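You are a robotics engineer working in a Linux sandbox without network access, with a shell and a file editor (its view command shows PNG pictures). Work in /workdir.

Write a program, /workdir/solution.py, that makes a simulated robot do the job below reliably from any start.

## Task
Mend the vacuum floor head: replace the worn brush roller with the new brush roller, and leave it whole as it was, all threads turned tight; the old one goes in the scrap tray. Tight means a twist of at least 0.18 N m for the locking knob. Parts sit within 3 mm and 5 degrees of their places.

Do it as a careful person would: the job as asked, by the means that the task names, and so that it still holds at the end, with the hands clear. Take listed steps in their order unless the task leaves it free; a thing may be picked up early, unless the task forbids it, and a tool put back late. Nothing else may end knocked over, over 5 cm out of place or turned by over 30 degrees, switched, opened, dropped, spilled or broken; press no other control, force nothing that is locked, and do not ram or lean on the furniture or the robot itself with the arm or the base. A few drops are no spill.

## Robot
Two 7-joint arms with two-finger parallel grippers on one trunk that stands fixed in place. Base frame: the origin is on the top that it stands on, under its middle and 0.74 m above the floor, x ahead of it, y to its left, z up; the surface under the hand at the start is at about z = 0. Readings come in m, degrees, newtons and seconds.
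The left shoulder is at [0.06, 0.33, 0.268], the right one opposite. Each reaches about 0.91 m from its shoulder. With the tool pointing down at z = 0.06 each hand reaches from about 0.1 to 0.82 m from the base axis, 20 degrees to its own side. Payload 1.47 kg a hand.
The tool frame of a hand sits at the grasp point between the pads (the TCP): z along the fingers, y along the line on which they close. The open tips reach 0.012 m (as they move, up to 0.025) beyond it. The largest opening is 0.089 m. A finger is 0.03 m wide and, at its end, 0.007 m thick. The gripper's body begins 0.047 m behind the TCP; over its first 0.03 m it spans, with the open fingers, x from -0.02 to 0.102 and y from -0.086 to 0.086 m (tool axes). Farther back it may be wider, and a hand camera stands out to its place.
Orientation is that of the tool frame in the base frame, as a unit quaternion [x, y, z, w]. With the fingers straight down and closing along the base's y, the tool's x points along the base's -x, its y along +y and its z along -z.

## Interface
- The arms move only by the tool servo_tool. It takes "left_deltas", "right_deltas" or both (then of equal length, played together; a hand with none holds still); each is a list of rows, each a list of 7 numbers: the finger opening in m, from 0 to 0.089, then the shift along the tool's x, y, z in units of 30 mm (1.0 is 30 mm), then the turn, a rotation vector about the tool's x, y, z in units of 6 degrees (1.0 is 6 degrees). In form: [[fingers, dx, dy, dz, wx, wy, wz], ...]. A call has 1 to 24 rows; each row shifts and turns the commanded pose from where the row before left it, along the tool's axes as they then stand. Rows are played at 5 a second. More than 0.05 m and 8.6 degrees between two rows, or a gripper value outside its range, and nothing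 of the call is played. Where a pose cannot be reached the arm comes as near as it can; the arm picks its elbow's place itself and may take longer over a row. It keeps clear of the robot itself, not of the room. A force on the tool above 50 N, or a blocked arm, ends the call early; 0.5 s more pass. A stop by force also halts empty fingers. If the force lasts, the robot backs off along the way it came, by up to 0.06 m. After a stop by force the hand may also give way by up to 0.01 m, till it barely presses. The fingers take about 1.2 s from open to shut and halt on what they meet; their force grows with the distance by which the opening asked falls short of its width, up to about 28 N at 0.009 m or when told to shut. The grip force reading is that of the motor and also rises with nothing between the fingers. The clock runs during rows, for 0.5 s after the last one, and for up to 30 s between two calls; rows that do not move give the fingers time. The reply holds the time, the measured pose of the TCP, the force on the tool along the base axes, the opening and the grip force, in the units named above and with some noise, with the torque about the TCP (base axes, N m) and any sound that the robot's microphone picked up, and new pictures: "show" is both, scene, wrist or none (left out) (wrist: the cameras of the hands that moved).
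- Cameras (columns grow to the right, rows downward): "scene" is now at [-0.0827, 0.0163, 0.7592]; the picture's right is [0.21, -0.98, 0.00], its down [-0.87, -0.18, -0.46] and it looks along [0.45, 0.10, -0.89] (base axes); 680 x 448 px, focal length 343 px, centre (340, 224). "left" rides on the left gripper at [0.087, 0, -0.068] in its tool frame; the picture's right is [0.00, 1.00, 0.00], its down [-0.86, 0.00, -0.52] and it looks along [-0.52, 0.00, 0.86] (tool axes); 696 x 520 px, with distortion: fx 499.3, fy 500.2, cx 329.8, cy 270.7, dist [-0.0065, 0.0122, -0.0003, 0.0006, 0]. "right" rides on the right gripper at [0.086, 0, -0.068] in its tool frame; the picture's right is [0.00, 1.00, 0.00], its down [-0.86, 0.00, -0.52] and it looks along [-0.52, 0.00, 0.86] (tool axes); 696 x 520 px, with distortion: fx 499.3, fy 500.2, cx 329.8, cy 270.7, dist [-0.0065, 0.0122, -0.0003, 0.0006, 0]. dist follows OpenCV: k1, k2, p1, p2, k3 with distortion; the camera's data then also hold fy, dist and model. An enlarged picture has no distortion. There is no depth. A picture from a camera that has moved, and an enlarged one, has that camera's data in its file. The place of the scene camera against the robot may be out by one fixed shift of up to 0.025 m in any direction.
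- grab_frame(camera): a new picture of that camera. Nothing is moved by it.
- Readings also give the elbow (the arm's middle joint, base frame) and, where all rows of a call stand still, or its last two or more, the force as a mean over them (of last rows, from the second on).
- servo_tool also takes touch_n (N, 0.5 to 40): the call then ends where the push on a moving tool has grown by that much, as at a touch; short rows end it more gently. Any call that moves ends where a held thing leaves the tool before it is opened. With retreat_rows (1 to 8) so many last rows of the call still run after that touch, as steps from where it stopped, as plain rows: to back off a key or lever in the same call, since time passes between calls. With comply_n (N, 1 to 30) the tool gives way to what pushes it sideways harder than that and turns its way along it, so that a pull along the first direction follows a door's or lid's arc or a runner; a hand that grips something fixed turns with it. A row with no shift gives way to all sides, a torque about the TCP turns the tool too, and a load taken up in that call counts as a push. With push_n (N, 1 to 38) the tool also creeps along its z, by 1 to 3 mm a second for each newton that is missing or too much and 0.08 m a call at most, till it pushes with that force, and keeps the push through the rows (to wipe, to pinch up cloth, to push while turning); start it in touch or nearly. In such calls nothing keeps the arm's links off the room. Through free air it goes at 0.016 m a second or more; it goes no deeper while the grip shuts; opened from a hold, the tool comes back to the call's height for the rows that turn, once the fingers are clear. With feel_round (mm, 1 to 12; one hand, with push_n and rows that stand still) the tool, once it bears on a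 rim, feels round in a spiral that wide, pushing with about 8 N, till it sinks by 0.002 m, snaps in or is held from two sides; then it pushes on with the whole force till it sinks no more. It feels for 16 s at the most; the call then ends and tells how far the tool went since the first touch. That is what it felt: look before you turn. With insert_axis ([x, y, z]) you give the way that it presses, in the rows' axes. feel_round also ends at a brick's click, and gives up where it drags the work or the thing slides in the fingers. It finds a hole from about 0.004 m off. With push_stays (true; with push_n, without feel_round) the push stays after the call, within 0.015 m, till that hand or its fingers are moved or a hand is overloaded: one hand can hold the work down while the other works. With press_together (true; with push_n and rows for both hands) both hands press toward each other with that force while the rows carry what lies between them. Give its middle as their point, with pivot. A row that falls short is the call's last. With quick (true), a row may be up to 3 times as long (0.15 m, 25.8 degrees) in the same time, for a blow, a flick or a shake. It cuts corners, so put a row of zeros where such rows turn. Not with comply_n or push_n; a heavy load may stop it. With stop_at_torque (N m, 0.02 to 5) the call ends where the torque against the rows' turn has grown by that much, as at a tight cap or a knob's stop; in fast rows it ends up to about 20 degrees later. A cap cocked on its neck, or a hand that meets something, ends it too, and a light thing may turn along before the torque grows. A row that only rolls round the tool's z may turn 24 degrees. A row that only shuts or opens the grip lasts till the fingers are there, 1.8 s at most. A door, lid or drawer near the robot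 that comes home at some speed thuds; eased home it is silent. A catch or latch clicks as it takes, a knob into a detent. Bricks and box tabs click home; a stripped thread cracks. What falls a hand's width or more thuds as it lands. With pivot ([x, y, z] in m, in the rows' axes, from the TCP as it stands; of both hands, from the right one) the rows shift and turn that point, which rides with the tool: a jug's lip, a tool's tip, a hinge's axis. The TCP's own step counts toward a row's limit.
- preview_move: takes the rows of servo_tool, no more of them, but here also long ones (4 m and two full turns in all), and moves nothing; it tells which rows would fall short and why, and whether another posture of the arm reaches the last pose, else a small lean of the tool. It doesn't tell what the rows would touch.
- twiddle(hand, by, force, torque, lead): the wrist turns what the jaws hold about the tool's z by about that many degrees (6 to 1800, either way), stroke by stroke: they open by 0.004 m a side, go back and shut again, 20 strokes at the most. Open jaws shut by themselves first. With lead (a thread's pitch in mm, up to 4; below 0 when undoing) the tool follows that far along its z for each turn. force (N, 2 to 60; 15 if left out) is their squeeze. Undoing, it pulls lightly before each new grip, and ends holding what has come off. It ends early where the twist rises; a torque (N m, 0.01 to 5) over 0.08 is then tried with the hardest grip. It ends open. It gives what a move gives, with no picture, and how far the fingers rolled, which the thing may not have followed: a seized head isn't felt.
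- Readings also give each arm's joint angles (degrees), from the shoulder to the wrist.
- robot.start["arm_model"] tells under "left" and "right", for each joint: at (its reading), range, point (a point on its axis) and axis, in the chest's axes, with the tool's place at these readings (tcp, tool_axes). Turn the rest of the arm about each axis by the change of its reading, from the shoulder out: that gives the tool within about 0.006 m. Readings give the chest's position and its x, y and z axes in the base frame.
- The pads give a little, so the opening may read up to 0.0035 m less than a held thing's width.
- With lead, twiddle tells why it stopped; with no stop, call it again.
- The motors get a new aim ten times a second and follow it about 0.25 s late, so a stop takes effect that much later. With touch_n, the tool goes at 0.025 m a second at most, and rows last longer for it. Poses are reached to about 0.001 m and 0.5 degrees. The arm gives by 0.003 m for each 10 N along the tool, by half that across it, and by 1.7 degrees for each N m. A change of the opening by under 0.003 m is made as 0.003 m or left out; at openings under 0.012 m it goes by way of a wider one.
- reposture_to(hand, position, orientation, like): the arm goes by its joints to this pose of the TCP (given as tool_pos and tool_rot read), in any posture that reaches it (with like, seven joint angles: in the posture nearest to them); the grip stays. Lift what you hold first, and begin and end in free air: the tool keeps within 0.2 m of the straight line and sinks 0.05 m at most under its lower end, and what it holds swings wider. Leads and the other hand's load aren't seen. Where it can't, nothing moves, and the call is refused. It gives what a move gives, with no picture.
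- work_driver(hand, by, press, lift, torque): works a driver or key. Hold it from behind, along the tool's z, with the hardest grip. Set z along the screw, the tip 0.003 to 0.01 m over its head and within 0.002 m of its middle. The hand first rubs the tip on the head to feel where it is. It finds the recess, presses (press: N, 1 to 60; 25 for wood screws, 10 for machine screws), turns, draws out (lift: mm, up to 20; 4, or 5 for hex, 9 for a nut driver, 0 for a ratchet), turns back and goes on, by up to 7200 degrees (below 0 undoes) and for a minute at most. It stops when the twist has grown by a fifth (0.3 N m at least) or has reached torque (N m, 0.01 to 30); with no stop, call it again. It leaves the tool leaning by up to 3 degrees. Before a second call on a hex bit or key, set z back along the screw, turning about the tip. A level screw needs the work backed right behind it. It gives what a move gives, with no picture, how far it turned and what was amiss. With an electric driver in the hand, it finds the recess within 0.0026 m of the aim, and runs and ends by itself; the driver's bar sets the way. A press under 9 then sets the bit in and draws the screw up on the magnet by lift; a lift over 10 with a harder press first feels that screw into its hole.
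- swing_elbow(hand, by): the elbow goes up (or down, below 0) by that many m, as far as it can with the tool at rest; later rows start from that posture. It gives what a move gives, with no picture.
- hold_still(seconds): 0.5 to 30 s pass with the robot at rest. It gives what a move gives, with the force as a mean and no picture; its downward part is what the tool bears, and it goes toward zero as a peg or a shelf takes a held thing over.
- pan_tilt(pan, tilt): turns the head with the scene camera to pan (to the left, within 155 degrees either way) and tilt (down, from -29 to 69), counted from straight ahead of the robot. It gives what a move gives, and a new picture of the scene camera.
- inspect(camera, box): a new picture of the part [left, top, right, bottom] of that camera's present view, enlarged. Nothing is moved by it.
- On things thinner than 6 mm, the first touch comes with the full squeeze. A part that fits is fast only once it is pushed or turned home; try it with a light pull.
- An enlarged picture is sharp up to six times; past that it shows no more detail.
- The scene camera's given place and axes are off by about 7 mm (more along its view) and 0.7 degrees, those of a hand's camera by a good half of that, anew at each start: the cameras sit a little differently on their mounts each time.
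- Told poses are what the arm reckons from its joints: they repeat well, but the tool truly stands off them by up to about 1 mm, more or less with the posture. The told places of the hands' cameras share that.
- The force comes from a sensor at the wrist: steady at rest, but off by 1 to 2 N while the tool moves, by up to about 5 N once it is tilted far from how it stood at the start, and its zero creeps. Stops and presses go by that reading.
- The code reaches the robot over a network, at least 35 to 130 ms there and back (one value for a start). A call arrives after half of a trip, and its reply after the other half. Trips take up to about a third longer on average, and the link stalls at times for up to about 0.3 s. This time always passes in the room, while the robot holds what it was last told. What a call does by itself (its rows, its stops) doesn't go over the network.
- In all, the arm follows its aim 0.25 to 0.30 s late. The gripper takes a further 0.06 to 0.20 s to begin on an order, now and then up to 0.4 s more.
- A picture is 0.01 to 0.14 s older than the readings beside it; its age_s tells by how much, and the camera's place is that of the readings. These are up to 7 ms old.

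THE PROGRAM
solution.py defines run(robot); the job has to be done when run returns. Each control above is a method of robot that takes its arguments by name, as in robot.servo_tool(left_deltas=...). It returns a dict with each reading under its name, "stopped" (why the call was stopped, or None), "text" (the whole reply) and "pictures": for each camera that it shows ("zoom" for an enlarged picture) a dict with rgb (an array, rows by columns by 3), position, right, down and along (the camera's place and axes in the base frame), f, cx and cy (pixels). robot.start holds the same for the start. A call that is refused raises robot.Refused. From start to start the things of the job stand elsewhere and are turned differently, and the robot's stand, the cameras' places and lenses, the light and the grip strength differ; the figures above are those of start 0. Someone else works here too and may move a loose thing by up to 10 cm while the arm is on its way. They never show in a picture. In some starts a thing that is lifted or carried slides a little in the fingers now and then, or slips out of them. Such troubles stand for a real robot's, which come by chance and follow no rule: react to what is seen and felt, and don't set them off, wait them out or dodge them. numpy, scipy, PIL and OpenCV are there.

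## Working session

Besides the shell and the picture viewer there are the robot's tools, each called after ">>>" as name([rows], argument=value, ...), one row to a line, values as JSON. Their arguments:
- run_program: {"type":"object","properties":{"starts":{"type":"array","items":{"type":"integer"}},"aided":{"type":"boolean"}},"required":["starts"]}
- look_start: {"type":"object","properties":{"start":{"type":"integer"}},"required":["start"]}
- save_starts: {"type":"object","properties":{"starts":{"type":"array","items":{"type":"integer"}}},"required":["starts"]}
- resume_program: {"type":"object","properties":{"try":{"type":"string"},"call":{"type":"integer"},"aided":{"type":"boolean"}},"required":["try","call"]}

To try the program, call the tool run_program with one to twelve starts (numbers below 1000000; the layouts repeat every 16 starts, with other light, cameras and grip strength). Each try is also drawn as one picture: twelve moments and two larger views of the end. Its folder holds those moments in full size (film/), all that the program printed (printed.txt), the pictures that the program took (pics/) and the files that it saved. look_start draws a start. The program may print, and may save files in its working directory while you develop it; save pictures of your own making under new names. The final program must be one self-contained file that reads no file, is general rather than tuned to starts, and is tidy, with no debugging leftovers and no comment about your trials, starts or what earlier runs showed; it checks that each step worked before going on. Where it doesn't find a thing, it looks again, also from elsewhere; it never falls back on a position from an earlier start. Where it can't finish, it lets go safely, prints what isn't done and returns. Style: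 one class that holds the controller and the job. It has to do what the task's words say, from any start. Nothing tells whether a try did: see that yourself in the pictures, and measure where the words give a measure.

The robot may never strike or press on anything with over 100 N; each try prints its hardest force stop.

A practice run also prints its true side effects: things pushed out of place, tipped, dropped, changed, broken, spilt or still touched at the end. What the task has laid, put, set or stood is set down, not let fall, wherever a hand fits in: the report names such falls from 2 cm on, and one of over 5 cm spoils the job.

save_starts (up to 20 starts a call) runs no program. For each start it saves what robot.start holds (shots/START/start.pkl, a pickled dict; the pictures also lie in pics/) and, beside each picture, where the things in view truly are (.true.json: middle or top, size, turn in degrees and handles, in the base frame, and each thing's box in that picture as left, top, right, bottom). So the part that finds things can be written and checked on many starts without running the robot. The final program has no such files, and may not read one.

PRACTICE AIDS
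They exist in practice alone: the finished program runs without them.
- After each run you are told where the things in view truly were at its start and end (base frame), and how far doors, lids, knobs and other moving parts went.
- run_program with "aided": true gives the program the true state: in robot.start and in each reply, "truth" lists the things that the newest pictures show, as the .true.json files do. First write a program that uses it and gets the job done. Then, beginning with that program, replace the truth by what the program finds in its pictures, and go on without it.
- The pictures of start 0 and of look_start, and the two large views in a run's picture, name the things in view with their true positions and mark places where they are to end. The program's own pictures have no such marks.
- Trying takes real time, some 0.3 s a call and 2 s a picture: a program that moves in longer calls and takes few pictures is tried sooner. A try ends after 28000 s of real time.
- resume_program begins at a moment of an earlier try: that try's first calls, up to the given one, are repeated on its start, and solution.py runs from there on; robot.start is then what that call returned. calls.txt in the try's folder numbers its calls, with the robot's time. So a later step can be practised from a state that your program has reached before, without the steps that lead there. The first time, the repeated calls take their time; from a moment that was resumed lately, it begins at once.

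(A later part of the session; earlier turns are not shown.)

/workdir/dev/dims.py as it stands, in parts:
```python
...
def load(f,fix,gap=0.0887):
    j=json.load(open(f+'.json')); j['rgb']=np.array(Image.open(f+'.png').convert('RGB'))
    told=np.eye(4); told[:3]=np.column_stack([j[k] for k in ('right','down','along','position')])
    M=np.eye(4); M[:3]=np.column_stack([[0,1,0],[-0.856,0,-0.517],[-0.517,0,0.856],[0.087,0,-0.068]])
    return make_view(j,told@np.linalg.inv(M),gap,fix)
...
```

>>> resume_program(try="016_start0", call=33, aided=true)

```text
start 0: the program ran to its end; ended at 131 s after 53 calls; force stops 0; side effects: wj lock1 is still touched; picture: runs/017_start0/film.png
truly, at the start (base frame, m): vacuum floor head middle [0.306, 0.059, 0.024], turned -137.0 degrees; new brush roller middle [0.344, 0.428, 0.018], turned -146.0 degrees; sole plate middle [0.284, 0.083, 0.037], turned -137.0 degrees; locking knob middle [0.352, 0.084, 0.039], turned -137.0 degrees; locking knob middle [0.278, 0.016, 0.039], turned -137.0 degrees; worn brush roller middle [0.264, 0.105, 0.026], turned -137.0 degrees; scrap tray top [0.4, -0.26, 0.004], turned -90.0 degrees; brush rest middle [0.412, 0.333, 0.013], turned -84.0 degrees; scrap tray middle [0.4, -0.26, 0.015], turned -90.0 degrees; motor filters box middle [0.43, 0.64, 0.07], turned -78.0 degrees; leaflet middle [0.655, 0.117, 0.133], turned -90.0 degrees; wheel wax tin lid middle [0.41, -0.42, 0.027], turned -90.0 degrees; wheel wax tin middle [0.41, -0.42, 0.013], turned -90.0 degrees
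truly, at the end (base frame, m): vacuum floor head middle [0.287, 0.068, 0.024], turned -113.0 degrees; new brush roller middle [0.344, 0.428, 0.018], turned -146.0 degrees; sole plate middle [0.256, 0.08, 0.037], turned -113.0 degrees; locking knob middle [0.318, 0.109, 0.039], turned -113.0 degrees; locking knob middle [0.279, 0.017, 0.039], turned -61.0 degrees; worn brush roller middle [0.229, 0.092, 0.026], turned -113.0 degrees; scrap tray top [0.4, -0.26, 0.004], turned -90.0 degrees; scrap tray middle [0.4, -0.26, 0.015], turned -90.0 degrees; brush rest middle [0.412, 0.333, 0.013], turned -84.0 degrees; leaflet middle [0.655, 0.117, 0.133], turned -90.0 degrees; motor filters box middle [0.43, 0.64, 0.07], turned -78.0 degrees
```

```bash
cd /workdir && cut -c1-200 runs/017_start0/log.txt | sed 's/ servo / /; s/J3,7.*//' | head -90
```

```text
    #1 t65.8 r n1  (278.4 16.5 62.4|93.8 0.1 0.1) e0.5/0.1 F[0.2, 0.0, 0.0] Mz-0.02 g0.0375 
    #2 t67.1 r n1  (278.5 16.6 62.5|93.8 0.1 0.1) e0.6/0.1 F[0.4, 0.0, 0.6] Mz0.05 g0.026 
    #3 t68.2 r n2 {'show': 'wrist'} (278.5 16.6 62.5|93.8 0.1 0.1) e0.6/0.1 F[0.3, 0.3, 0.2] Mz0.05 g0.026 
   TRUTH [('oor head', [0.306, 0.059, 0.024], -137.0), ('ing knob', [0.351, 0.084, 0.039], -137.0), ('ing knob', [0.278, 0.016, 0.039], -137.0)]
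    #4 t69.5 r n3  (278.4 16.0 62.5|96.3 0.2 0.0) e0.1/0.5 F[0.6, 0.3, 1.0] Mz-0.14 g0.026 
    #5 t70.8 r n3  (278.3 15.7 62.5|99.1 0.2 0.0) e0.4/0.7 F[1.1, -0.2, 0.7] Mz-0.12 g0.026 
    #6 t72.1 r n3  (278.2 15.8 62.4|102.1 0.1 -0.1) e0.4/0.7 F[0.0, 0.0, 1.0] Mz-0.24 g0.026 
    #7 t73.2 r n2 {'show': 'wrist'} (278.2 15.8 62.4|102.3 0.2 0.0) e0.4/0.5 F[0.2, 0.4, 0.4] Mz-0.07 g0.026 
   TRUTH [('oor head', [0.305, 0.059, 0.024], -135.0), ('ing knob', [0.349, 0.086, 0.039], -135.0), ('ing knob', [0.278, 0.015, 0.039], -135.0)]
    #8 t74.5 r n3  (278.2 15.7 62.4|105.3 0.2 0.0) e0.4/0.5 F[0.5, 0.1, 0.5] Mz-0.16 g0.0255 
    #9 t75.8 r n3  (278.1 15.7 62.4|108.3 0.1 -0.1) e0.5/0.5 F[-0.3, -0.2, 0.1] Mz-0.11 g0.0255 
    #10 t77.1 r n3  (278.1 15.7 62.4|111.5 0.1 -0.1) e0.5/0.3 F[-0.1, -0.2, 0.4] Mz-0.02 g0.0253 
    #11 t78.2 r n2 {'show': 'wrist'} (278.1 15.7 62.4|111.6 0.1 -0.1) e0.5/0.2 F[-0.2, -0.4, 0.6] Mz0.09 g0.0253 
   TRUTH [('oor head', [0.305, 0.059, 0.024], -135.0), ('ing knob', [0.349, 0.086, 0.039], -135.0), ('ing knob', [0.278, 0.015, 0.039], -135.0)]
    #12 t79.5 r n3  (278.1 15.6 62.4|114.7 0.1 -0.1) e0.6/0.1 F[0.3, 0.3, 0.1] Mz-0.11 g0.0248 
    #13 t80.8 r n3  (278.4 15.8 62.4|117.5 0.1 -0.1) e0.2/0.3 F[-0.2, -2.1, 0.9] Mz-0.11 g0.0248 
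    #14 t82.1 r n3  (278.4 16.0 62.4|120.3 0.1 -0.1) e0.1/0.6 F[0.4, -0.8, 1.0] Mz-0.26 g0.0248 
    #15 t83.2 r n2 {'show': 'wrist'} (278.3 15.9 62.4|120.5 0.1 -0.1) e0.2/0.3 F[0.9, 0.1, 0.6] Mz-0.12 g0.0248 
   TRUTH [('oor head', [0.303, 0.061, 0.024], -133.0), ('ing knob', [0.346, 0.089, 0.039], -133.0), ('ing knob', [0.278, 0.015, 0.039], -132.0)]
    #16 t84.5 r n3  (278.5 15.8 62.4|123.3 0.1 -0.1) e0.2/0.5 F[0.5, -1.5, 1.8] Mz-0.16 g0.0248 
    #17 t85.8 r n3  (278.0 15.8 62.5|126.3 0.1 -0.1) e0.5/0.6 F[0.2, -0.7, 0.5] Mz-0.16 g0.0248 
    #18 t87.1 r n3  (277.9 16.0 62.5|129.3 0.1 -0.2) e0.6/0.5 F[0.6, 0.1, 0.5] Mz-0.09 g0.0248 
    #19 t88.2 r n2 {'show': 'wrist'} (277.8 15.9 62.5|129.4 0.1 -0.2) e0.7/0.4 F[-0.4, -1.0, 2.3] Mz-0.14 g0.0248 
   TRUTH [('oor head', [0.297, 0.063, 0.024], -126.0), ('ing knob', [0.336, 0.097, 0.039], -126.0), ('ing knob', [0.278, 0.015, 0.039], -124.0)]
    #20 t89.5 r n3  (277.8 15.9 62.5|132.4 0.1 -0.0) e0.7/0.5 F[0.0, 0.1, 0.2] Mz-0.14 g0.0248 
    #21 t90.8 r n3  (277.9 15.9 62.5|135.4 -0.0 -0.1) e0.6/0.4 F[0.6, 1.0, 0.2] Mz-0.12 g0.0248 
    #22 t92.1 r n3  (277.9 15.8 62.5|138.4 -0.0 -0.1) e0.6/0.4 F[-0.5, -0.4, 0.0] Mz-0.08 g0.0248 
    #23 t93.2 r n2 {'show': 'wrist'} (277.9 15.7 62.5|138.4 -0.0 -0.1) e0.7/0.4 F[-0.3, 0.3, -0.1] Mz-0.03 g0.0248 
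   TRUTH [('oor head', [0.29, 0.065, 0.024], -118.0), ('ing knob', [0.324, 0.104, 0.039], -118.0), ('ing knob', [0.278, 0.015, 0.039], -115.0)]
    #24 t94.5 r n3  (277.9 15.6 62.5|141.4 -0.0 -0.1) e0.7/0.5 F[-0.5, -0.9, 1.3] Mz-0.04 g0.0248 
    #25 t95.8 r n3  (278.1 15.7 62.5|144.3 -0.0 -0.1) e0.5/0.6 F[0.6, 0.3, 0.3] Mz-0.18 g0.0248 
    #26 t97.1 r n3  (278.1 15.5 62.5|147.4 -0.0 -0.1) e0.6/0.4 F[1.1, 1.0, 0.3] Mz-0.1 g0.0248 
    #27 t98.2 r n2 {'show': 'wrist'} (278.1 15.5 62.5|147.5 -0.0 -0.1) e0.6/0.3 F[0.3, 0.0, 0.2] Mz-0.06 g0.0248 
   TRUTH [('oor head', [0.286, 0.066, 0.024], -113.0), ('ing knob', [0.317, 0.107, 0.039], -113.0), ('ing knob', [0.278, 0.015, 0.039], -106.0)]
    #28 t99.5 r n3  (278.1 15.5 62.5|147.6 -0.0 -0.1) e1.2/0.2 F[-1.0, -1.2, 4.3] Mz-0.13 g0.0248 
    #29 t100.8 r n3  (278.1 15.6 62.4|147.6 -0.0 -0.1) e2.0/0.2 F[-0.3, -0.4, 3.5] Mz-0.05 g0.0248 
    #30 t102.2 r n3  (278.2 15.6 62.4|147.6 -0.0 -0.1) e2.9/0.2 F[-1.5, -2.4, 7.8] Mz-0.03 g0.0248 
    #31 t103.4 r n3  (278.2 15.7 62.4|147.6 -0.0 -0.1) e3.9/0.2 F[-2.0, -3.3, 9.3] Mz-0.09 g0.0248 
    #32 t104.7 r n3  (278.4 15.9 62.3|147.6 -0.0 -0.1) e4.8/0.2 F[-3.1, -4.9, 12.8] Mz0.0 g0.0248 
    #33 t105.8 r n2 {'show': 'wrist'} (278.4 16.0 62.3|147.6 -0.0 -0.1) e4.8/0.2 F[-1.8, -3.3, 11.2] Mz-0.09 g0.0248 
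   TRUTH [('oor head', [0.286, 0.067, 0.024], -113.0), ('ing knob', [0.317, 0.108, 0.039], -113.0), ('ing knob', [0.279, 0.016, 0.039], -106.0)]
    #34 t107.2 r n3  (279.0 16.7 62.2|150.5 -0.0 -0.1) e4.8/0.4 F[-1.7, -4.2, 11.8] Mz-0.07 g0.0248 
    #35 t108.5 r n3  (278.9 16.7 62.2|153.7 0.1 -0.2) e4.8/0.3 F[-1.0, -2.3, 10.7] Mz-0.13 g0.0248 
    #36 t109.7 r n3  (278.9 16.7 62.2|156.3 0.2 -0.3) e4.8/0.6 F[-1.1, -4.9, 12.1] Mz-0.1 g0.0248 
    #37 t110.8 r n2 {'show': 'wrist'} (278.9 16.7 62.1|156.5 0.2 -0.3) e4.7/0.5 F[-1.1, -4.7, 11.4] Mz-0.04 g0.0248 
   TRUTH [('oor head', [0.287, 0.067, 0.024], -113.0), ('ing knob', [0.318, 0.109, 0.039], -113.0), ('ing knob', [0.279, 0.016, 0.039], -98.0)]
    #38 t112.1 r n3  (279.0 16.7 62.1|159.6 -0.0 -0.2) e4.7/0.3 F[-1.3, -5.1, 12.2] Mz-0.02 g0.0248 
    #39 t113.5 r n3  (278.9 16.7 62.1|162.4 0.1 -0.2) e4.7/0.5 F[-1.9, -2.6, 10.9] Mz-0.02 g0.0248 
    #40 t114.7 r n3  (279.0 16.7 62.1|165.4 0.2 -0.3) e4.7/0.5 F[-1.3, -4.3, 12.0] Mz-0.01 g0.0248 
    #41 t115.8 r n2 {'show': 'wrist'} (279.0 16.6 62.1|165.4 0.2 -0.4) e4.7/0.6 F[-1.4, -4.7, 11.7] Mz-0.01 g0.0248 
   TRUTH [('oor head', [0.287, 0.067, 0.024], -113.0), ('ing knob', [0.318, 0.109, 0.039], -113.0), ('ing knob', [0.279, 0.016, 0.039], -88.0)]
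    #42 t117.1 r n3  (279.1 16.6 62.0|168.6 -0.0 -0.3) e4.6/0.4 F[-0.7, -4.9, 11.7] Mz-0.01 g0.0248 
    #43 t118.4 r n3  (279.2 16.6 62.0|171.6 -0.0 -0.3) e4.6/0.4 F[-0.9, -5.2, 12.2] Mz-0.03 g0.0248 
    #44 t119.7 r n3  (279.2 16.6 62.0|174.4 0.2 -0.2) e4.6/0.5 F[-0.6, -4.9, 12.0] Mz0.01 g0.0248 
    #45 t120.8 r n2 {'show': 'wrist'} (279.2 16.6 62.0|174.4 0.2 -0.4) e4.6/0.6 F[-0.6, -5.1, 12.0] Mz-0.02 g0.0248 
   TRUTH [('oor head', [0.287, 0.068, 0.024], -113.0), ('ing knob', [0.318, 0.109, 0.039], -113.0), ('ing knob', [0.279, 0.017, 0.039], -79.0)]
    #46 t122.1 r n3  (279.3 16.6 62.0|177.6 0.2 -0.3) e4.6/0.5 F[-1.0, -4.5, 11.6] Mz-0.04 g0.0248 
    #47 t123.4 r n3  (279.3 16.7 61.9|-179.4 0.2 -0.1) e4.5/0.3 F[-1.7, -4.3, 11.7] Mz-0.04 g0.0248 
    #48 t124.7 r n3  (279.4 16.7 61.9|-176.4 0.2 -0.1) e4.5/0.4 F[-1.6, -4.1, 11.5] Mz0.0 g0.0248 
    #49 t125.8 r n2 {'show': 'wrist'} (279.4 16.7 61.9|-176.4 0.2 -0.1) e4.5/0.4 F[-1.3, -4.2, 11.4] Mz-0.04 g0.0248 
   TRUTH [('oor head', [0.287, 0.068, 0.024], -113.0), ('ing knob', [0.318, 0.109, 0.039], -113.0), ('ing knob', [0.279, 0.017, 0.039], -70.0)]
    #50 t127.1 r n3  (279.8 16.5 61.8|-173.5 0.0 0.0) e4.5/0.3 F[-0.4, -3.2, 8.7] Mz-0.01 g0.0248 
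    #51 t128.4 r n3  (279.7 16.5 61.7|-170.4 0.2 -0.2) e4.4/0.4 F[1.6, -3.5, 8.4] Mz-0.02 g0.0248 
    #52 t129.8 r n3  (279.6 16.4 61.7|-167.5 0.4 -0.3) e4.4/0.6 F[1.2, -3.9, 8.7] Mz-0.03 g0.0248 
    #53 t130.9 r n2 {'show': 'wrist'} (279.7 16.4 61.7|-167.5 0.4 -0.4) e4.4/0.6 F[1.6, -3.5, 8.7] Mz-0.01 g0.0248 
   TRUTH [('oor head', [0.287, 0.068, 0.024], -113.0), ('ing knob', [0.318, 0.109, 0.039], -113.0), ('ing knob', [0.279, 0.017, 0.039], -61.0)]
time_s: 130.9
left_tool_pos: [0.3985, 0.4701, 0.4498]
left_tool_rot: [0.984, 0.002, 0.175, 0.0]
left_contact_force: [0.2, 0.3, 0.3]
left_mean force: [0.32, 0.18, 0.23]
left_moment: [-0.03, 0.05, -0.02]
left_finger_gap: 0.0887
left_grasp_force: 0.0
left_joint angles: [-27.9, -32.8, -0.3, 116.3, 9.4, 78.7, -28.4]
left_elbow: [-0.0411, 0.2771, 0.5429]
right_tool_pos: [0.2797, 0.0164, 0.0617]
right_tool_rot: [0.994, 0.109, 0.003, -0.004]
right_contact_force: [1.6, -3.5, 8.7]
right_mean force: [1.46, -3.52, 8.65]
right_moment: [-0.02, 0.03, -0.01]
right_finger_gap: 0.0248
right_grasp_force: 27.5
right_joint angles: [50.7, 5.8, 6.9, 141.5, -1.3, 32.1, 46.2]
right_elbow: [0.107, -0.263, 0.554]
right joints allow a turn about the tool's z of: [130.0, -220.0]
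chest position: [0.0001, -0.0, 0.2679]
chest axes: [[1.0, 0.0, 0.0001], [0.0, 1.0, 0.0], [-0.0001, 0.0, 1.0]]
head pan, tilt: [11.9, 62.5]
```

```bash
cd /workdir && python3 -c "
import pickle,cv2,numpy as np
p,f=pickle.load(open('runs/016_start0/log.pkl','rb'))
ims=[]
for q in p:
    if q['n'] in (30,33,45):
        ims.append(cv2.imdecode(q['pic']['rgb'],1)[...,::-1])
cv2.imwrite('/tmp/a.png',np.hstack(ims[:2]))
"; grep -h -A3 'locking knob' shots/*/pics/*scene.true.json | head -20; python3 - <<'EOF'
import json,glob
for s in range(16):
    for fn in glob.glob(f'/workdir/shots/{s}/**/*.true.json',recursive=True):
        d=json.load(open(fn))
        d=d if isinstance(d,list) else d.get('things',d)
        r=[(t['name'][-4:],t.get('yaw'),t.get('size')) for t in d if 'knob' in t['name'] or 'head' in t['name']]
        if len(r)>=3: print(s,r); break
EOF
```

```text
{"time_s": 0.0, "things": [{"name": "vacuum floor head", "centre": [0.306, 0.059, 0.024], "size": [0.25, 0.195, 0.048], "yaw": -137.0, "tilt": 0, "foot_top_z": [0.0, 0.049], "box": [300, 181, 398, 289]}, {"name": "new brush roller", "centre": [0.344, 0.428, 0.018], "size": [0.24, 0.036, 0.036], "yaw": -146.0, "tilt": 0, "foot_top_z": [0.0, 0.036], "box": [206, 151, 239, 225]}, {"name": "sole plate", "centre": [0.284, 0.083, 0.037], "size": [0.25, 0.128, 0.018], "yaw": -137.0, "tilt": 0, "foot_top_z": [0.028, 0.046], "box": [299, 187, 387, 284]}, {"name": "locking knob", "centre": [0.352, 0.084, 0.039], "size": [0.026, 0.025, 0.014], "yaw": -137.0, "tilt": 0, "foot_top_z": [0.032, 0.046], "box": [347, 197, 358, 208]}, {"name": "locking knob", "centre": [0.278, 0.016, 0.039], "size": [0.026, 0.025, 0.014], "yaw": -137.0, "tilt": 0, "foot_top_z": [0.032, 0.046], "box": [370, 228, 381, 240]}, {"name": "worn brush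 roller", "centre": [0.264, 0.105, 0.026], "size": [0.24, 0.036, 0.036], "yaw": -137.0, "tilt": 3, "foot_top_z": [0.007, 0.045], "box": [309, 198, 366, 273]}, {"name": "scrap tray", "top": [0.4, -0.26, 0.004], "size": [0.072, 0.268], "yaw": -90.0}, {"name": "brush rest", "centre": [0.412, 0.333, 0.013], "size": [0.122, 0.194, 0.026], "yaw": -84.0, "tilt": 0, "foot_top_z": [0.0, 0.026], "box": [234, 141, 294, 208]}, {"name": "scrap tray", "centre": [0.4, -0.26, 0.015], "size": [0.085, 0.28, 0.03], "yaw": -90.0, "tilt": 0, "foot_top_z": [0.0, 0.03], "box": [472, 164, 514, 271]}, {"name": "motor filters box", "centre": [0.43, 0.64, 0.07], "size": [0.1, 0.055, 0.14], "yaw": -78.0, "tilt": 0, "foot_top_z": [0.0, 0.14], "box": [138, 108, 183, 160]}, {"name": "leaflet", "centre": [0.655, 0.117, 0.133], "size": [0.42, 0.193, 0.265], "yaw": -90.0, "tilt": 0, "foot_top_z": [0.0, 0.265], "box": [283, 12, 461, 156]}, {"name": "wheel wax tin lid", "centre": [0.41, -0.42, 0.027], "size": [0.074, 0.074, 0.002], "yaw": -90.0, "tilt": 0, "foot_top_z": [0.026, 0.028], "box": [544, 207, 579, 236]}, {"name": "wheel wax tin", "centre": [0.41, -0.42, 0.013], "size": [0.072, 0.072, 0.025], "yaw": -90.0, "tilt": 0, "foot_top_z": [0.0, 0.025], "box": [541, 215, 567, 238]}]}
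--
{"time_s": 0.0, "things": [{"name": "vacuum floor head", "centre": [0.396, 0.097, 0.024], "size": [0.25, 0.195, 0.048], "yaw": -99.0, "tilt": 0, "foot_top_z": [0.0, 0.049], "box": [278, 183, 370, 252]}, {"name": "new brush roller", "centre": [0.239, 0.385, 0.024], "size": [0.24, 0.036, 0.036], "yaw": 102.0, "tilt": 3, "foot_top_z": [-0.001, 0.048], "box": [174, 238, 262, 258]}, {"name": "sole plate", "centre": [0.363, 0.102, 0.037], "size": [0.25, 0.128, 0.018], "yaw": -99.0, "tilt": 0, "foot_top_z": [0.028, 0.046], "box": [277, 195, 369, 247]}, {"name": "locking knob", "centre": [0.416, 0.145, 0.039], "size": [0.026, 0.025, 0.014], "yaw": -99.0, "tilt": 0, "foot_top_z": [0.032, 0.046], "box": [309, 196, 318, 205]}, {"name": "locking knob", "centre": [0.401, 0.046, 0.039], "size": [0.026, 0.025, 0.014], "yaw": -99.0, "tilt": 0, "foot_top_z": [0.032, 0.046], "box": [342, 203, 351, 213]}, {"name": "worn brush roller", "centre": [0.334, 0.107, 0.026], "size": [0.24, 0.036, 0.036], "yaw": -99.0, "tilt": 3, "foot_top_z": [0.007, 0.045], "box": [286, 214, 360, 240]}, {"name": "scrap tray", "top": [0.4, -0.26, 0.004], "size": [0.072, 0.268], "yaw": -90.0}, {"name": "brush rest", "centre": [0.266, 0.317, 0.013], "size": [0.122, 0.194, 0.026], "yaw": -91.0, "tilt": 0, "foot_top_z": [0.0, 0.026], "box": [213, 211, 275, 281]}, {"name": "leaflet", "centre": [0.66, 0.199, 0.133], "size": [0.42, 0.193, 0.265], "yaw": -91.0, "tilt": 0, "foot_top_z": [0.0, 0.265], "box": [239, 61, 381, 174]}, {"name": "scrap tray", "centre": [0.4, -0.26, 0.015], "size": [0.085, 0.28, 0.03], "yaw": -90.0, "tilt": 0, "foot_top_z": [0.0, 0.03], "box": [434, 180, 472, 270]}]}
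--
{"time_s": 0.0, "things": [{"name": "vacuum floor head", "centre": [0.193, 0.066, 0.024], "size": [0.25, 0.195, 0.048], "yaw": -86.0, "tilt": 0, "foot_top_z": [0.0, 0.049], "box": [295, 217, 398, 299]}, {"name": "new brush roller", "centre": [0.355, 0.421, 0.018], "size": [0.24, 0.036, 0.036], "yaw": 173.0, "tilt": 0, "foot_top_z": [0.0, 0.036], "box": [218, 146, 263, 215]}, {"name": "sole plate", "centre": [0.16, 0.063, 0.037], "size": [0.25, 0.128, 0.018], "yaw": -86.0, "tilt": 0, "foot_top_z": [0.028, 0.046], "box": [294, 237, 401, 296]}, {"name": "locking knob", "centre": [0.202, 0.117, 0.039], "size": [0.026, 0.025, 0.014], "yaw": -86.0, "tilt": 0, "foot_top_z": [0.032, 0.046], "box": [326, 238, 337, 249]}, {"name": "locking knob", "centre": [0.209, 0.017, 0.039], "size": [0.026, 0.025, 0.014], "yaw": -86.0, "tilt": 0, "foot_top_z": [0.032, 0.046], "box": [366, 243, 376, 254]}, {"name": "worn brush roller", "centre": [0.13, 0.061, 0.026], "size": [0.24, 0.036, 0.036], "yaw": -86.0, "tilt": 3, "foot_top_z": [0.007, 0.045], "box": [303, 264, 392, 288]}, {"name": "scrap tray", "top": [0.35, -0.31, 0.004], "size": [0.072, 0.268], "yaw": -90.0}, {"name": "leaflet", "centre": [0.484, -0.032, 0.133], "size": [0.42, 0.193, 0.265], "yaw": -89.0, "tilt": 0, "foot_top_z": [0.0, 0.265], "box": [326, 73, 519, 210]}, {"name": "brush rest", "centre": [0.34, 0.285, 0.013], "size": [0.122, 0.194, 0.026], "yaw": -90.0, "tilt": 0, "foot_top_z": [0.0, 0.026], "box": [254, 160, 315, 228]}, {"name": "motor filters box", "centre": [0.38, 0.59, 0.07], "size": [0.1, 0.055, 0.14], "yaw": -78.0, "tilt": 0, "foot_top_z": [0.0, 0.14], "box": [149, 127, 212, 174]}, {"name": "scrap tray", "centre": [0.35, -0.31, 0.015], "size": [0.085, 0.28, 0.03], "yaw": -90.0, "tilt": 0, "foot_top_z": [0.0,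 0.03], "box": [483, 178, 523, 280]}]}
--
{"time_s": 0.0, "things": [{"name": "vacuum floor head", "centre": [0.309, 0.067, 0.024], "size": [0.25, 0.195, 0.048], "yaw": -128.0, "tilt": 0, "foot_top_z": [0.0, 0.049], "box": [323, 192, 404, 278]}, {"name": "new brush roller", "centre": [0.296, 0.47, 0.018], "size": [0.24, 0.036, 0.036], "yaw": 5.0, "tilt": 0, "foot_top_z": [0.0, 0.036], "box": [257, 164, 268, 177]}, {"name": "sole plate", "centre": [0.283, 0.087, 0.037], "size": [0.25, 0.128, 0.018], "yaw": -128.0, "tilt": 0, "foot_top_z": [0.028, 0.046], "box": [322, 197, 395, 274]}, {"name": "locking knob", "centre": [0.35, 0.098, 0.039], "size": [0.026, 0.025, 0.014], "yaw": -128.0, "tilt": 0, "foot_top_z": [0.032, 0.046], "box": [361, 204, 370, 214]}, {"name": "locking knob", "centre": [0.288, 0.02, 0.039], "size": [0.026, 0.025, 0.014], "yaw": -128.0, "tilt": 0, "foot_top_z": [0.032, 0.046], "box": [381, 229, 390, 239]}, {"name": "worn brush roller", "centre": [0.26, 0.106, 0.026], "size": [0.24, 0.036, 0.036], "yaw": -128.0, "tilt": 3, "foot_top_z": [0.007, 0.045], "box": [331, 206, 379, 265]}, {"name": "scrap tray", "top": [0.4, -0.26, 0.004], "size": [0.072, 0.268], "yaw": -90.0}, {"name": "leaflet", "centre": [0.577, 0.02, 0.133], "size": [0.42, 0.193, 0.265], "yaw": -90.0, "tilt": 0, "foot_top_z": [0.0, 0.265], "box": [340, 76, 509, 207]}, {"name": "motor filters box", "centre": [0.43, 0.64, 0.07], "size": [0.1, 0.055, 0.14], "yaw": -78.0, "tilt": 0, "foot_top_z": [0.0, 0.14], "box": [229, 123, 244, 162]}, {"name": "brush rest", "centre": [0.39, 0.335, 0.013], "size": [0.122, 0.194, 0.026], "yaw": -90.0, "tilt": 0, "foot_top_z": [0.0, 0.026], "box": [274, 157, 328, 214]}, {"name": "scrap tray", "centre": [0.4, -0.26, 0.015], "size": [0.085, 0.28, 0.03], "yaw": -90.0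, "tilt": 0, "foot_top_z": [0.0, 0.03], "box": [463, 191, 504, 280]}, {"name": "wheel wax tin lid", "centre": [0.41, -0.42, 0.027], "size": [0.074, 0.074, 0.002], "yaw": -90.0, "tilt": 0, "foot_top_z": [0.026, 0.028], "box": [527, 233, 557, 258]}]}
--
{"time_s": 0.0, "things": [{"name": "vacuum floor head", "centre": [0.248, 0.191, 0.024], "size": [0.25, 0.195, 0.048], "yaw": -99.0, "tilt": 0, "foot_top_z": [0.0, 0.049], "box": [318, 228, 424, 335]}, {"name": "new brush roller", "centre": [0.416, 0.541, 0.021], "size": [0.24, 0.036, 0.036], "yaw": -167.0, "tilt": 4, "foot_top_z": [-0.002, 0.045], "box": [293, 135, 336, 191]}, {"name": "sole plate", "centre": [0.215, 0.196, 0.037], "size": [0.25, 0.128, 0.018], "yaw": -99.0, "tilt": 0, "foot_top_z": [0.028, 0.046], "box": [321, 237, 413, 331]}, {"name": "locking knob", "centre": [0.268, 0.238, 0.039], "size": [0.026, 0.025, 0.014], "yaw": -99.0, "tilt": 0, "foot_top_z": [0.032, 0.046], "box": [363, 243, 374, 254]}, {"name": "locking knob", "centre": [0.252, 0.139, 0.039], "size": [0.026, 0.025, 0.014], "yaw": -99.0, "tilt": 0, "foot_top_z": [0.032, 0.046], "box": [393, 270, 404, 282]}, {"name": "worn brush roller", "centre": [0.185, 0.201, 0.026], "size": [0.24, 0.036, 0.036], "yaw": -99.0, "tilt": 3, "foot_top_z": [0.007, 0.045], "box": [329, 249, 398, 320]}, {"name": "scrap tray", "top": [0.43, 0.115, 0.004], "size": [0.072, 0.268], "yaw": 180.0}, {"name": "scrap tray", "centre": [0.43, 0.115, 0.015], "size": [0.085, 0.28, 0.03], "yaw": 180.0, "tilt": 0, "foot_top_z": [0.0, 0.03], "box": [390, 197, 499, 278]}, {"name": "brush rest", "centre": [0.358, 0.456, 0.013], "size": [0.122, 0.194, 0.026], "yaw": -104.0, "tilt": 0, "foot_top_z": [0.0, 0.026], "box": [291, 160, 364, 208]}, {"name": "leaflet", "centre": [0.627, 0.239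, 0.133], "size": [0.42, 0.193, 0.265], "yaw": -83.0, "tilt": 0, "foot_top_z": [0.0, 0.265], "box": [361, 60, 554, 225]}, {"name": "motor filters box", "centre": [0.43, 0.74, 0.07], "size": [0.1, 0.055, 0.14], "yaw": -78.0, "tilt": 0, "foot_top_z": [0.0, 0.14], "box": [252, 90, 286, 112]}, {"name": "wheel wax tin lid", "centre": [0.41, -0.32, 0.027], "size": [0.074, 0.074, 0.002], "yaw": -90.0, "tilt": 0, "foot_top_z": [0.026, 0.028], "box": [595, 330, 636, 367]}, {"name": "wheel wax tin", "centre": [0.41, -0.32, 0.013], "size": [0.072, 0.072, 0.025], "yaw": -90.0, "tilt": 0, "foot_top_z": [0.0, 0.025], "box": [591, 334, 618, 368]}]}
--
{"time_s": 0.0, "things": [{"name": "vacuum floor head", "centre": [0.252, 0.055, 0.024], "size": [0.25, 0.195, 0.048], "yaw": -127.0, "tilt": 0, "foot_top_z": [0.0, 0.049], "box": [268, 201, 372, 300]}, {"name": "new brush roller", "centre": [0.432, 0.421, 0.024], "size": [0.24, 0.036, 0.036], "yaw": -81.0, "tilt": 3, "foot_top_z": [-0.001, 0.048], "box": [167, 158, 253, 176]}, {"name": "sole plate", "centre": [0.225, 0.075, 0.037], "size": [0.25, 0.128, 0.018], "yaw": -127.0, "tilt": 0, "foot_top_z": [0.028, 0.046], "box": [267, 211, 360, 296]}, {"name": "locking knob", "centre": [0.292, 0.087, 0.039], "size": [0.026, 0.025, 0.014], "yaw": -127.0, "tilt": 0, "foot_top_z": [0.032, 0.046], "box": [314, 214, 324, 225]}, {"name": "locking knob", "centre": [0.232, 0.007, 0.039], "size": [0.026, 0.025, 0.014], "yaw": -127.0, "tilt": 0, "foot_top_z": [0.032, 0.046], "box": [342, 238, 353, 249]}, {"name": "worn brush roller", "centre": [0.201, 0.092, 0.026], "size": [0.24, 0.036, 0.036], "yaw": -127.0, "tilt": 3, "foot_top_z": [0.007, 0.045], "box": [279, 223, 348, 285]}, {"name": "scrap tray", "top": [0.4, -0.26, 0.004], "size": [0.072, 0.268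], "yaw": -90.0}, {"name": "leaflet", "centre": [0.557, 0.028, 0.133], "size": [0.42, 0.193, 0.265], "yaw": -94.0, "tilt": 0, "foot_top_z": [0.0, 0.265], "box": [273, 49, 438, 186]}, {"name": "brush rest", "centre": [0.422, 0.351, 0.013], "size": [0.122, 0.194, 0.026], "yaw": -107.0, "tilt": 0, "foot_top_z": [0.0, 0.026], "box": [197, 142, 270, 211]}, {"name": "scrap tray", "centre": [0.4, -0.26, 0.015], "size": [0.085, 0.28, 0.03], "yaw": -90.0, "tilt": 0, "foot_top_z": [0.0, 0.03], "box": [432, 156, 470, 251]}, {"name": "motor filters box", "centre": [0.43, 0.64, 0.07], "size": [0.1, 0.055, 0.14], "yaw": -78.0, "tilt": 0, "foot_top_z": [0.0, 0.14], "box": [88, 123, 159, 174]}, {"name": "wheel wax tin lid", "centre": [0.41, -0.42, 0.027], "size": [0.074, 0.074, 0.002], "yaw": -90.0, "tilt": 0, "foot_top_z": [0.026, 0.028], "box": [494, 190, 524, 216]}, {"name": "wheel wax tin", "centre": [0.41, -0.42, 0.013], "size": [0.072, 0.072, 0.025], "yaw": -90.0, "tilt": 0, "foot_top_z": [0.0, 0.025], "box": [493, 200, 516, 218]}]}
--
{"time_s": 0.0, "things": [{"name": "vacuum floor head", "centre": [0.257, 0.061, 0.024], "size": [0.25, 0.195, 0.048], "yaw": -115.0, "tilt": 0, "foot_top_z": [0.0, 0.049], "box": [320, 228, 411, 317]}, {"name": "new brush roller", "centre": [0.137, 0.444, 0.018], "size": [0.24, 0.036, 0.036], "yaw": -9.0, "tilt": 0, "foot_top_z": [0.0, 0.036], "box": [249, 223, 267, 244]}, {"name": "sole plate", "centre": [0.227, 0.075, 0.037], "size": [0.25, 0.128, 0.018], "yaw": -115.0, "tilt": 0, "foot_top_z": [0.028, 0.046], "box": [320, 236, 402, 313]}, {"name": "locking knob", "centre": [0.289, 0.101, 0.039], "size": [0.026, 0.025, 0.014], "yaw": -115.0, "tilt": 0, "foot_top_z": [0.032, 0.046], "box": [359, 240, 368, 249]}, {"name": "locking knob", "centre":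 [0.248, 0.01, 0.039], "size": [0.026, 0.025, 0.014], "yaw": -115.0, "tilt": 0, "foot_top_z": [0.032, 0.046], "box": [385, 262, 394, 272]}, {"name": "worn brush roller", "centre": [0.2, 0.087, 0.026], "size": [0.24, 0.036, 0.036], "yaw": -115.0, "tilt": 3, "foot_top_z": [0.007, 0.045], "box": [329, 246, 390, 304]}, {"name": "scrap tray", "top": [0.3, -0.26, 0.004], "size": [0.072, 0.268], "yaw": -90.0}, {"name": "leaflet", "centre": [0.519, 0.176, 0.133], "size": [0.42, 0.193, 0.265], "yaw": -90.0, "tilt": 0, "foot_top_z": [0.0, 0.265], "box": [298, 102, 437, 228]}, {"name": "brush rest", "centre": [0.29, 0.335, 0.013], "size": [0.122, 0.194, 0.026], "yaw": -90.0, "tilt": 0, "foot_top_z": [0.0, 0.026], "box": [264, 196, 324, 258]}, {"name": "scrap tray", "centre": [0.3, -0.26, 0.015], "size": [0.085, 0.28, 0.03], "yaw": -90.0, "tilt": 0, "foot_top_z": [0.0, 0.03], "box": [462, 239, 506, 340]}, {"name": "motor filters box", "centre": [0.33, 0.64, 0.07], "size": [0.1, 0.055, 0.14], "yaw": -78.0, "tilt": 0, "foot_top_z": [0.0, 0.14], "box": [187, 156, 239, 199]}]}
--
{"time_s": 0.0, "things": [{"name": "vacuum floor head", "centre": [0.222, 0.076, 0.024], "size": [0.25, 0.195, 0.048], "yaw": -84.0, "tilt": 0, "foot_top_z": [0.0, 0.049], "box": [288, 221, 380, 291]}, {"name": "new brush roller", "centre": [0.239, 0.408, 0.024], "size": [0.24, 0.036, 0.036], "yaw": -117.0, "tilt": 4, "foot_top_z": [-0.001, 0.049], "box": [237, 232, 259, 252]}, {"name": "sole plate", "centre": [0.189, 0.073, 0.037], "size": [0.25, 0.128, 0.018], "yaw": -84.0, "tilt": 0, "foot_top_z": [0.028, 0.046], "box": [287, 239, 381, 288]}, {"name": "locking knob", "centre": [0.23, 0.127, 0.039], "size": [0.026, 0.025, 0.014], "yaw": -84.0, "tilt": 0, "foot_top_z": [0.032, 0.046], "box": [315, 240, 325, 250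]}, {"name": "locking knob", "centre": [0.24, 0.028, 0.039], "size": [0.026, 0.025, 0.014], "yaw": -84.0, "tilt": 0, "foot_top_z": [0.032, 0.046], "box": [350, 243, 360, 253]}, {"name": "worn brush roller", "centre": [0.16, 0.07, 0.026], "size": [0.24, 0.036, 0.036], "yaw": -84.0, "tilt": 3, "foot_top_z": [0.007, 0.045], "box": [296, 263, 374, 281]}, {"name": "scrap tray", "top": [0.3, -0.26, 0.004], "size": [0.072, 0.268], "yaw": -90.0}, {"name": "leaflet", "centre": [0.519, 0.218, 0.133], "size": [0.42, 0.193, 0.265], "yaw": -90.0, "tilt": 0, "foot_top_z": [0.0, 0.265], "box": [238, 83, 386, 202]}, {"name": "brush rest", "centre": [0.245, 0.34, 0.013], "size": [0.122, 0.194, 0.026], "yaw": -78.0, "tilt": 0, "foot_top_z": [0.0, 0.026], "box": [227, 203, 276, 264]}, {"name": "scrap tray", "centre": [0.3, -0.26, 0.015], "size": [0.085, 0.28, 0.03], "yaw": -90.0, "tilt": 0, "foot_top_z": [0.0, 0.03], "box": [438, 205, 473, 299]}]}
--
{"time_s": 0.0, "things": [{"name": "vacuum floor head", "centre": [0.301, 0.09, 0.024], "size": [0.25, 0.195, 0.048], "yaw": -133.0, "tilt": 0, "foot_top_z": [0.0, 0.049], "box": [322, 198, 401, 287]}, {"name": "new brush roller", "centre": [0.37, 0.495, 0.018], "size": [0.24, 0.036, 0.036], "yaw": -154.0, "tilt": 0, "foot_top_z": [0.0, 0.036], "box": [252, 151, 266, 212]}, {"name": "sole plate", "centre": [0.277, 0.113, 0.037], "size": [0.25, 0.128, 0.018], "yaw": -133.0, "tilt": 0, "foot_top_z": [0.028, 0.046], "box": [322, 202, 393, 283]}, {"name": "locking knob", "centre": [0.345, 0.118, 0.039], "size": [0.026, 0.025, 0.014], "yaw": -133.0, "tilt": 0, "foot_top_z": [0.032, 0.046], "box": [362, 211, 370, 221]}, {"name": "locking knob", "centre": [0.276, 0.045, 0.039], "size": [0.026, 0.025, 0.014], "yaw": -133.0, "tilt": 0, "foot_top_z": [0.032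, 0.046], "box": [379, 238, 388, 248]}, {"name": "worn brush roller", "centre": [0.255, 0.133, 0.026], "size": [0.24, 0.036, 0.036], "yaw": -133.0, "tilt": 3, "foot_top_z": [0.007, 0.045], "box": [331, 211, 375, 274]}, {"name": "scrap tray", "top": [0.4, -0.26, 0.004], "size": [0.072, 0.268], "yaw": -90.0}, {"name": "leaflet", "centre": [0.61, 0.039, 0.133], "size": [0.42, 0.193, 0.265], "yaw": -86.0, "tilt": 0, "foot_top_z": [0.0, 0.265], "box": [344, 76, 513, 202]}, {"name": "brush rest", "centre": [0.39, 0.335, 0.013], "size": [0.122, 0.194, 0.026], "yaw": -90.0, "tilt": 0, "foot_top_z": [0.0, 0.026], "box": [276, 162, 334, 221]}, {"name": "scrap tray", "centre": [0.4, -0.26, 0.015], "size": [0.085, 0.28, 0.03], "yaw": -90.0, "tilt": 0, "foot_top_z": [0.0, 0.03], "box": [473, 199, 516, 292]}, {"name": "motor filters box", "centre": [0.43, 0.64, 0.07], "size": [0.1, 0.055, 0.14], "yaw": -78.0, "tilt": 0, "foot_top_z": [0.0, 0.14], "box": [199, 121, 248, 167]}]}
--
{"time_s": 0.0, "things": [{"name": "vacuum floor head", "centre": [0.308, 0.078, 0.024], "size": [0.25, 0.195, 0.048], "yaw": -128.0, "tilt": 0, "foot_top_z": [0.0, 0.049], "box": [312, 189, 393, 272]}, {"name": "sole plate", "centre": [0.282, 0.099, 0.037], "size": [0.25, 0.128, 0.018], "yaw": -128.0, "tilt": 0, "foot_top_z": [0.028, 0.046], "box": [311, 195, 383, 268]}, {"name": "locking knob", "centre": [0.349, 0.11, 0.039], "size": [0.026, 0.025, 0.014], "yaw": -128.0, "tilt": 0, "foot_top_z": [0.032, 0.046], "box": [349, 201, 358, 210]}, {"name": "locking knob", "centre": [0.287, 0.031, 0.039], "size": [0.026, 0.025, 0.014], "yaw": -128.0, "tilt": 0, "foot_top_z": [0.032, 0.046], "box": [370, 224, 378, 233]}, {"name": "worn brush roller", "centre": [0.258, 0.117, 0.026], "size": [0.24, 0.036, 0.036], "yaw":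 -128.0, "tilt": 3, "foot_top_z": [0.007, 0.045], "box": [320, 204, 370, 260]}, {"name": "scrap tray", "top": [0.35, -0.26, 0.004], "size": [0.072, 0.268], "yaw": -90.0}, {"name": "motor filters box", "centre": [0.38, 0.64, 0.07], "size": [0.1, 0.055, 0.14], "yaw": -78.0, "tilt": 0, "foot_top_z": [0.0, 0.14]}, {"name": "brush rest", "centre": [0.34, 0.335, 0.013], "size": [0.122, 0.194, 0.026], "yaw": -90.0, "tilt": 0, "foot_top_z": [0.0, 0.026], "box": [269, 168, 313, 227]}, {"name": "scrap tray", "centre": [0.35, -0.26, 0.015], "size": [0.085, 0.28, 0.03], "yaw": -90.0, "tilt": 0, "foot_top_z": [0.0, 0.03], "box": [452, 195, 489, 284]}, {"name": "leaflet", "centre": [0.622, 0.147, 0.133], "size": [0.42, 0.193, 0.265], "yaw": -90.0, "tilt": 0, "foot_top_z": [0.0, 0.265], "box": [299, 59, 440, 180]}, {"name": "wheel wax tin lid", "centre": [0.36, -0.42, 0.027], "size": [0.074, 0.074, 0.002], "yaw": -90.0, "tilt": 0, "foot_top_z": [0.026, 0.028], "box": [513, 234, 542, 258]}, {"name": "wheel wax tin", "centre": [0.36, -0.42, 0.013], "size": [0.072, 0.072, 0.025], "yaw": -90.0, "tilt": 0, "foot_top_z": [0.0, 0.025], "box": [511, 241, 531, 260]}]}
--
0 [('head', -137.0, [0.25, 0.195, 0.048]), ('knob', -137.0, [0.026, 0.025, 0.014]), ('knob', -137.0, [0.026, 0.025, 0.014])]
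1 [('head', -99.0, [0.25, 0.195, 0.048]), ('knob', -99.0, [0.026, 0.025, 0.014]), ('knob', -99.0, [0.026, 0.025, 0.014])]
2 [('head', -133.0, [0.25, 0.195, 0.048]), ('knob', -133.0, [0.026, 0.025, 0.014]), ('knob', -133.0, [0.026, 0.025, 0.014])]
3 [('head', -128.0, [0.25, 0.195, 0.048]), ('knob', -128.0, [0.026, 0.025, 0.014]), ('knob', -128.0, [0.026, 0.025, 0.014])]
4 [('head', -100.0, [0.25, 0.195, 0.048]), ('knob', -100.0, [0.026, 0.025, 0.014]), ('knob', -100.0, [0.026, 0.025, 0.014])]
5 [('head', -86.0, [0.25, 0.195, 0.048]), ('knob', -86.0, [0.026, 0.025, 0.014]), ('knob', -86.0, [0.026, 0.025, 0.014])]
6 [('head', -66.0, [0.25, 0.195, 0.048]), ('knob', -66.0, [0.026, 0.025, 0.014]), ('knob', -66.0, [0.026, 0.025, 0.014])]
7 [('head', -81.0, [0.25, 0.195, 0.048]), ('knob', -81.0, [0.026, 0.025, 0.014]), ('knob', -81.0, [0.026, 0.025, 0.014])]
8 [('head', -55.0, [0.25, 0.195, 0.048]), ('knob', -55.0, [0.026, 0.025, 0.014]), ('knob', -55.0, [0.026, 0.025, 0.014])]
9 [('head', -114.0, [0.25, 0.195, 0.048]), ('knob', -114.0, [0.026, 0.025, 0.014]), ('knob', -114.0, [0.026, 0.025, 0.014])]
10 [('head', -86.0, [0.25, 0.195, 0.048]), ('knob', -86.0, [0.026, 0.025, 0.014]), ('knob', -86.0, [0.026, 0.025, 0.014])]
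11 [('head', -128.0, [0.25, 0.195, 0.048]), ('knob', -128.0, [0.026, 0.025, 0.014]), ('knob', -128.0, [0.026, 0.025, 0.014])]
12 [('head', -99.0, [0.25, 0.195, 0.048]), ('knob', -99.0, [0.026, 0.025, 0.014]), ('knob', -99.0, [0.026, 0.025, 0.014])]
13 [('head', -127.0, [0.25, 0.195, 0.048]), ('knob', -127.0, [0.026, 0.025, 0.014]), ('knob', -127.0, [0.026, 0.025, 0.014])]
14 [('head', -115.0, [0.25, 0.195, 0.048]), ('knob', -115.0, [0.026, 0.025, 0.014]), ('knob', -115.0, [0.026, 0.025, 0.014])]
15 [('head', -84.0, [0.25, 0.195, 0.048]), ('knob', -84.0, [0.026, 0.025, 0.014]), ('knob', -84.0, [0.026, 0.025, 0.014])]
```

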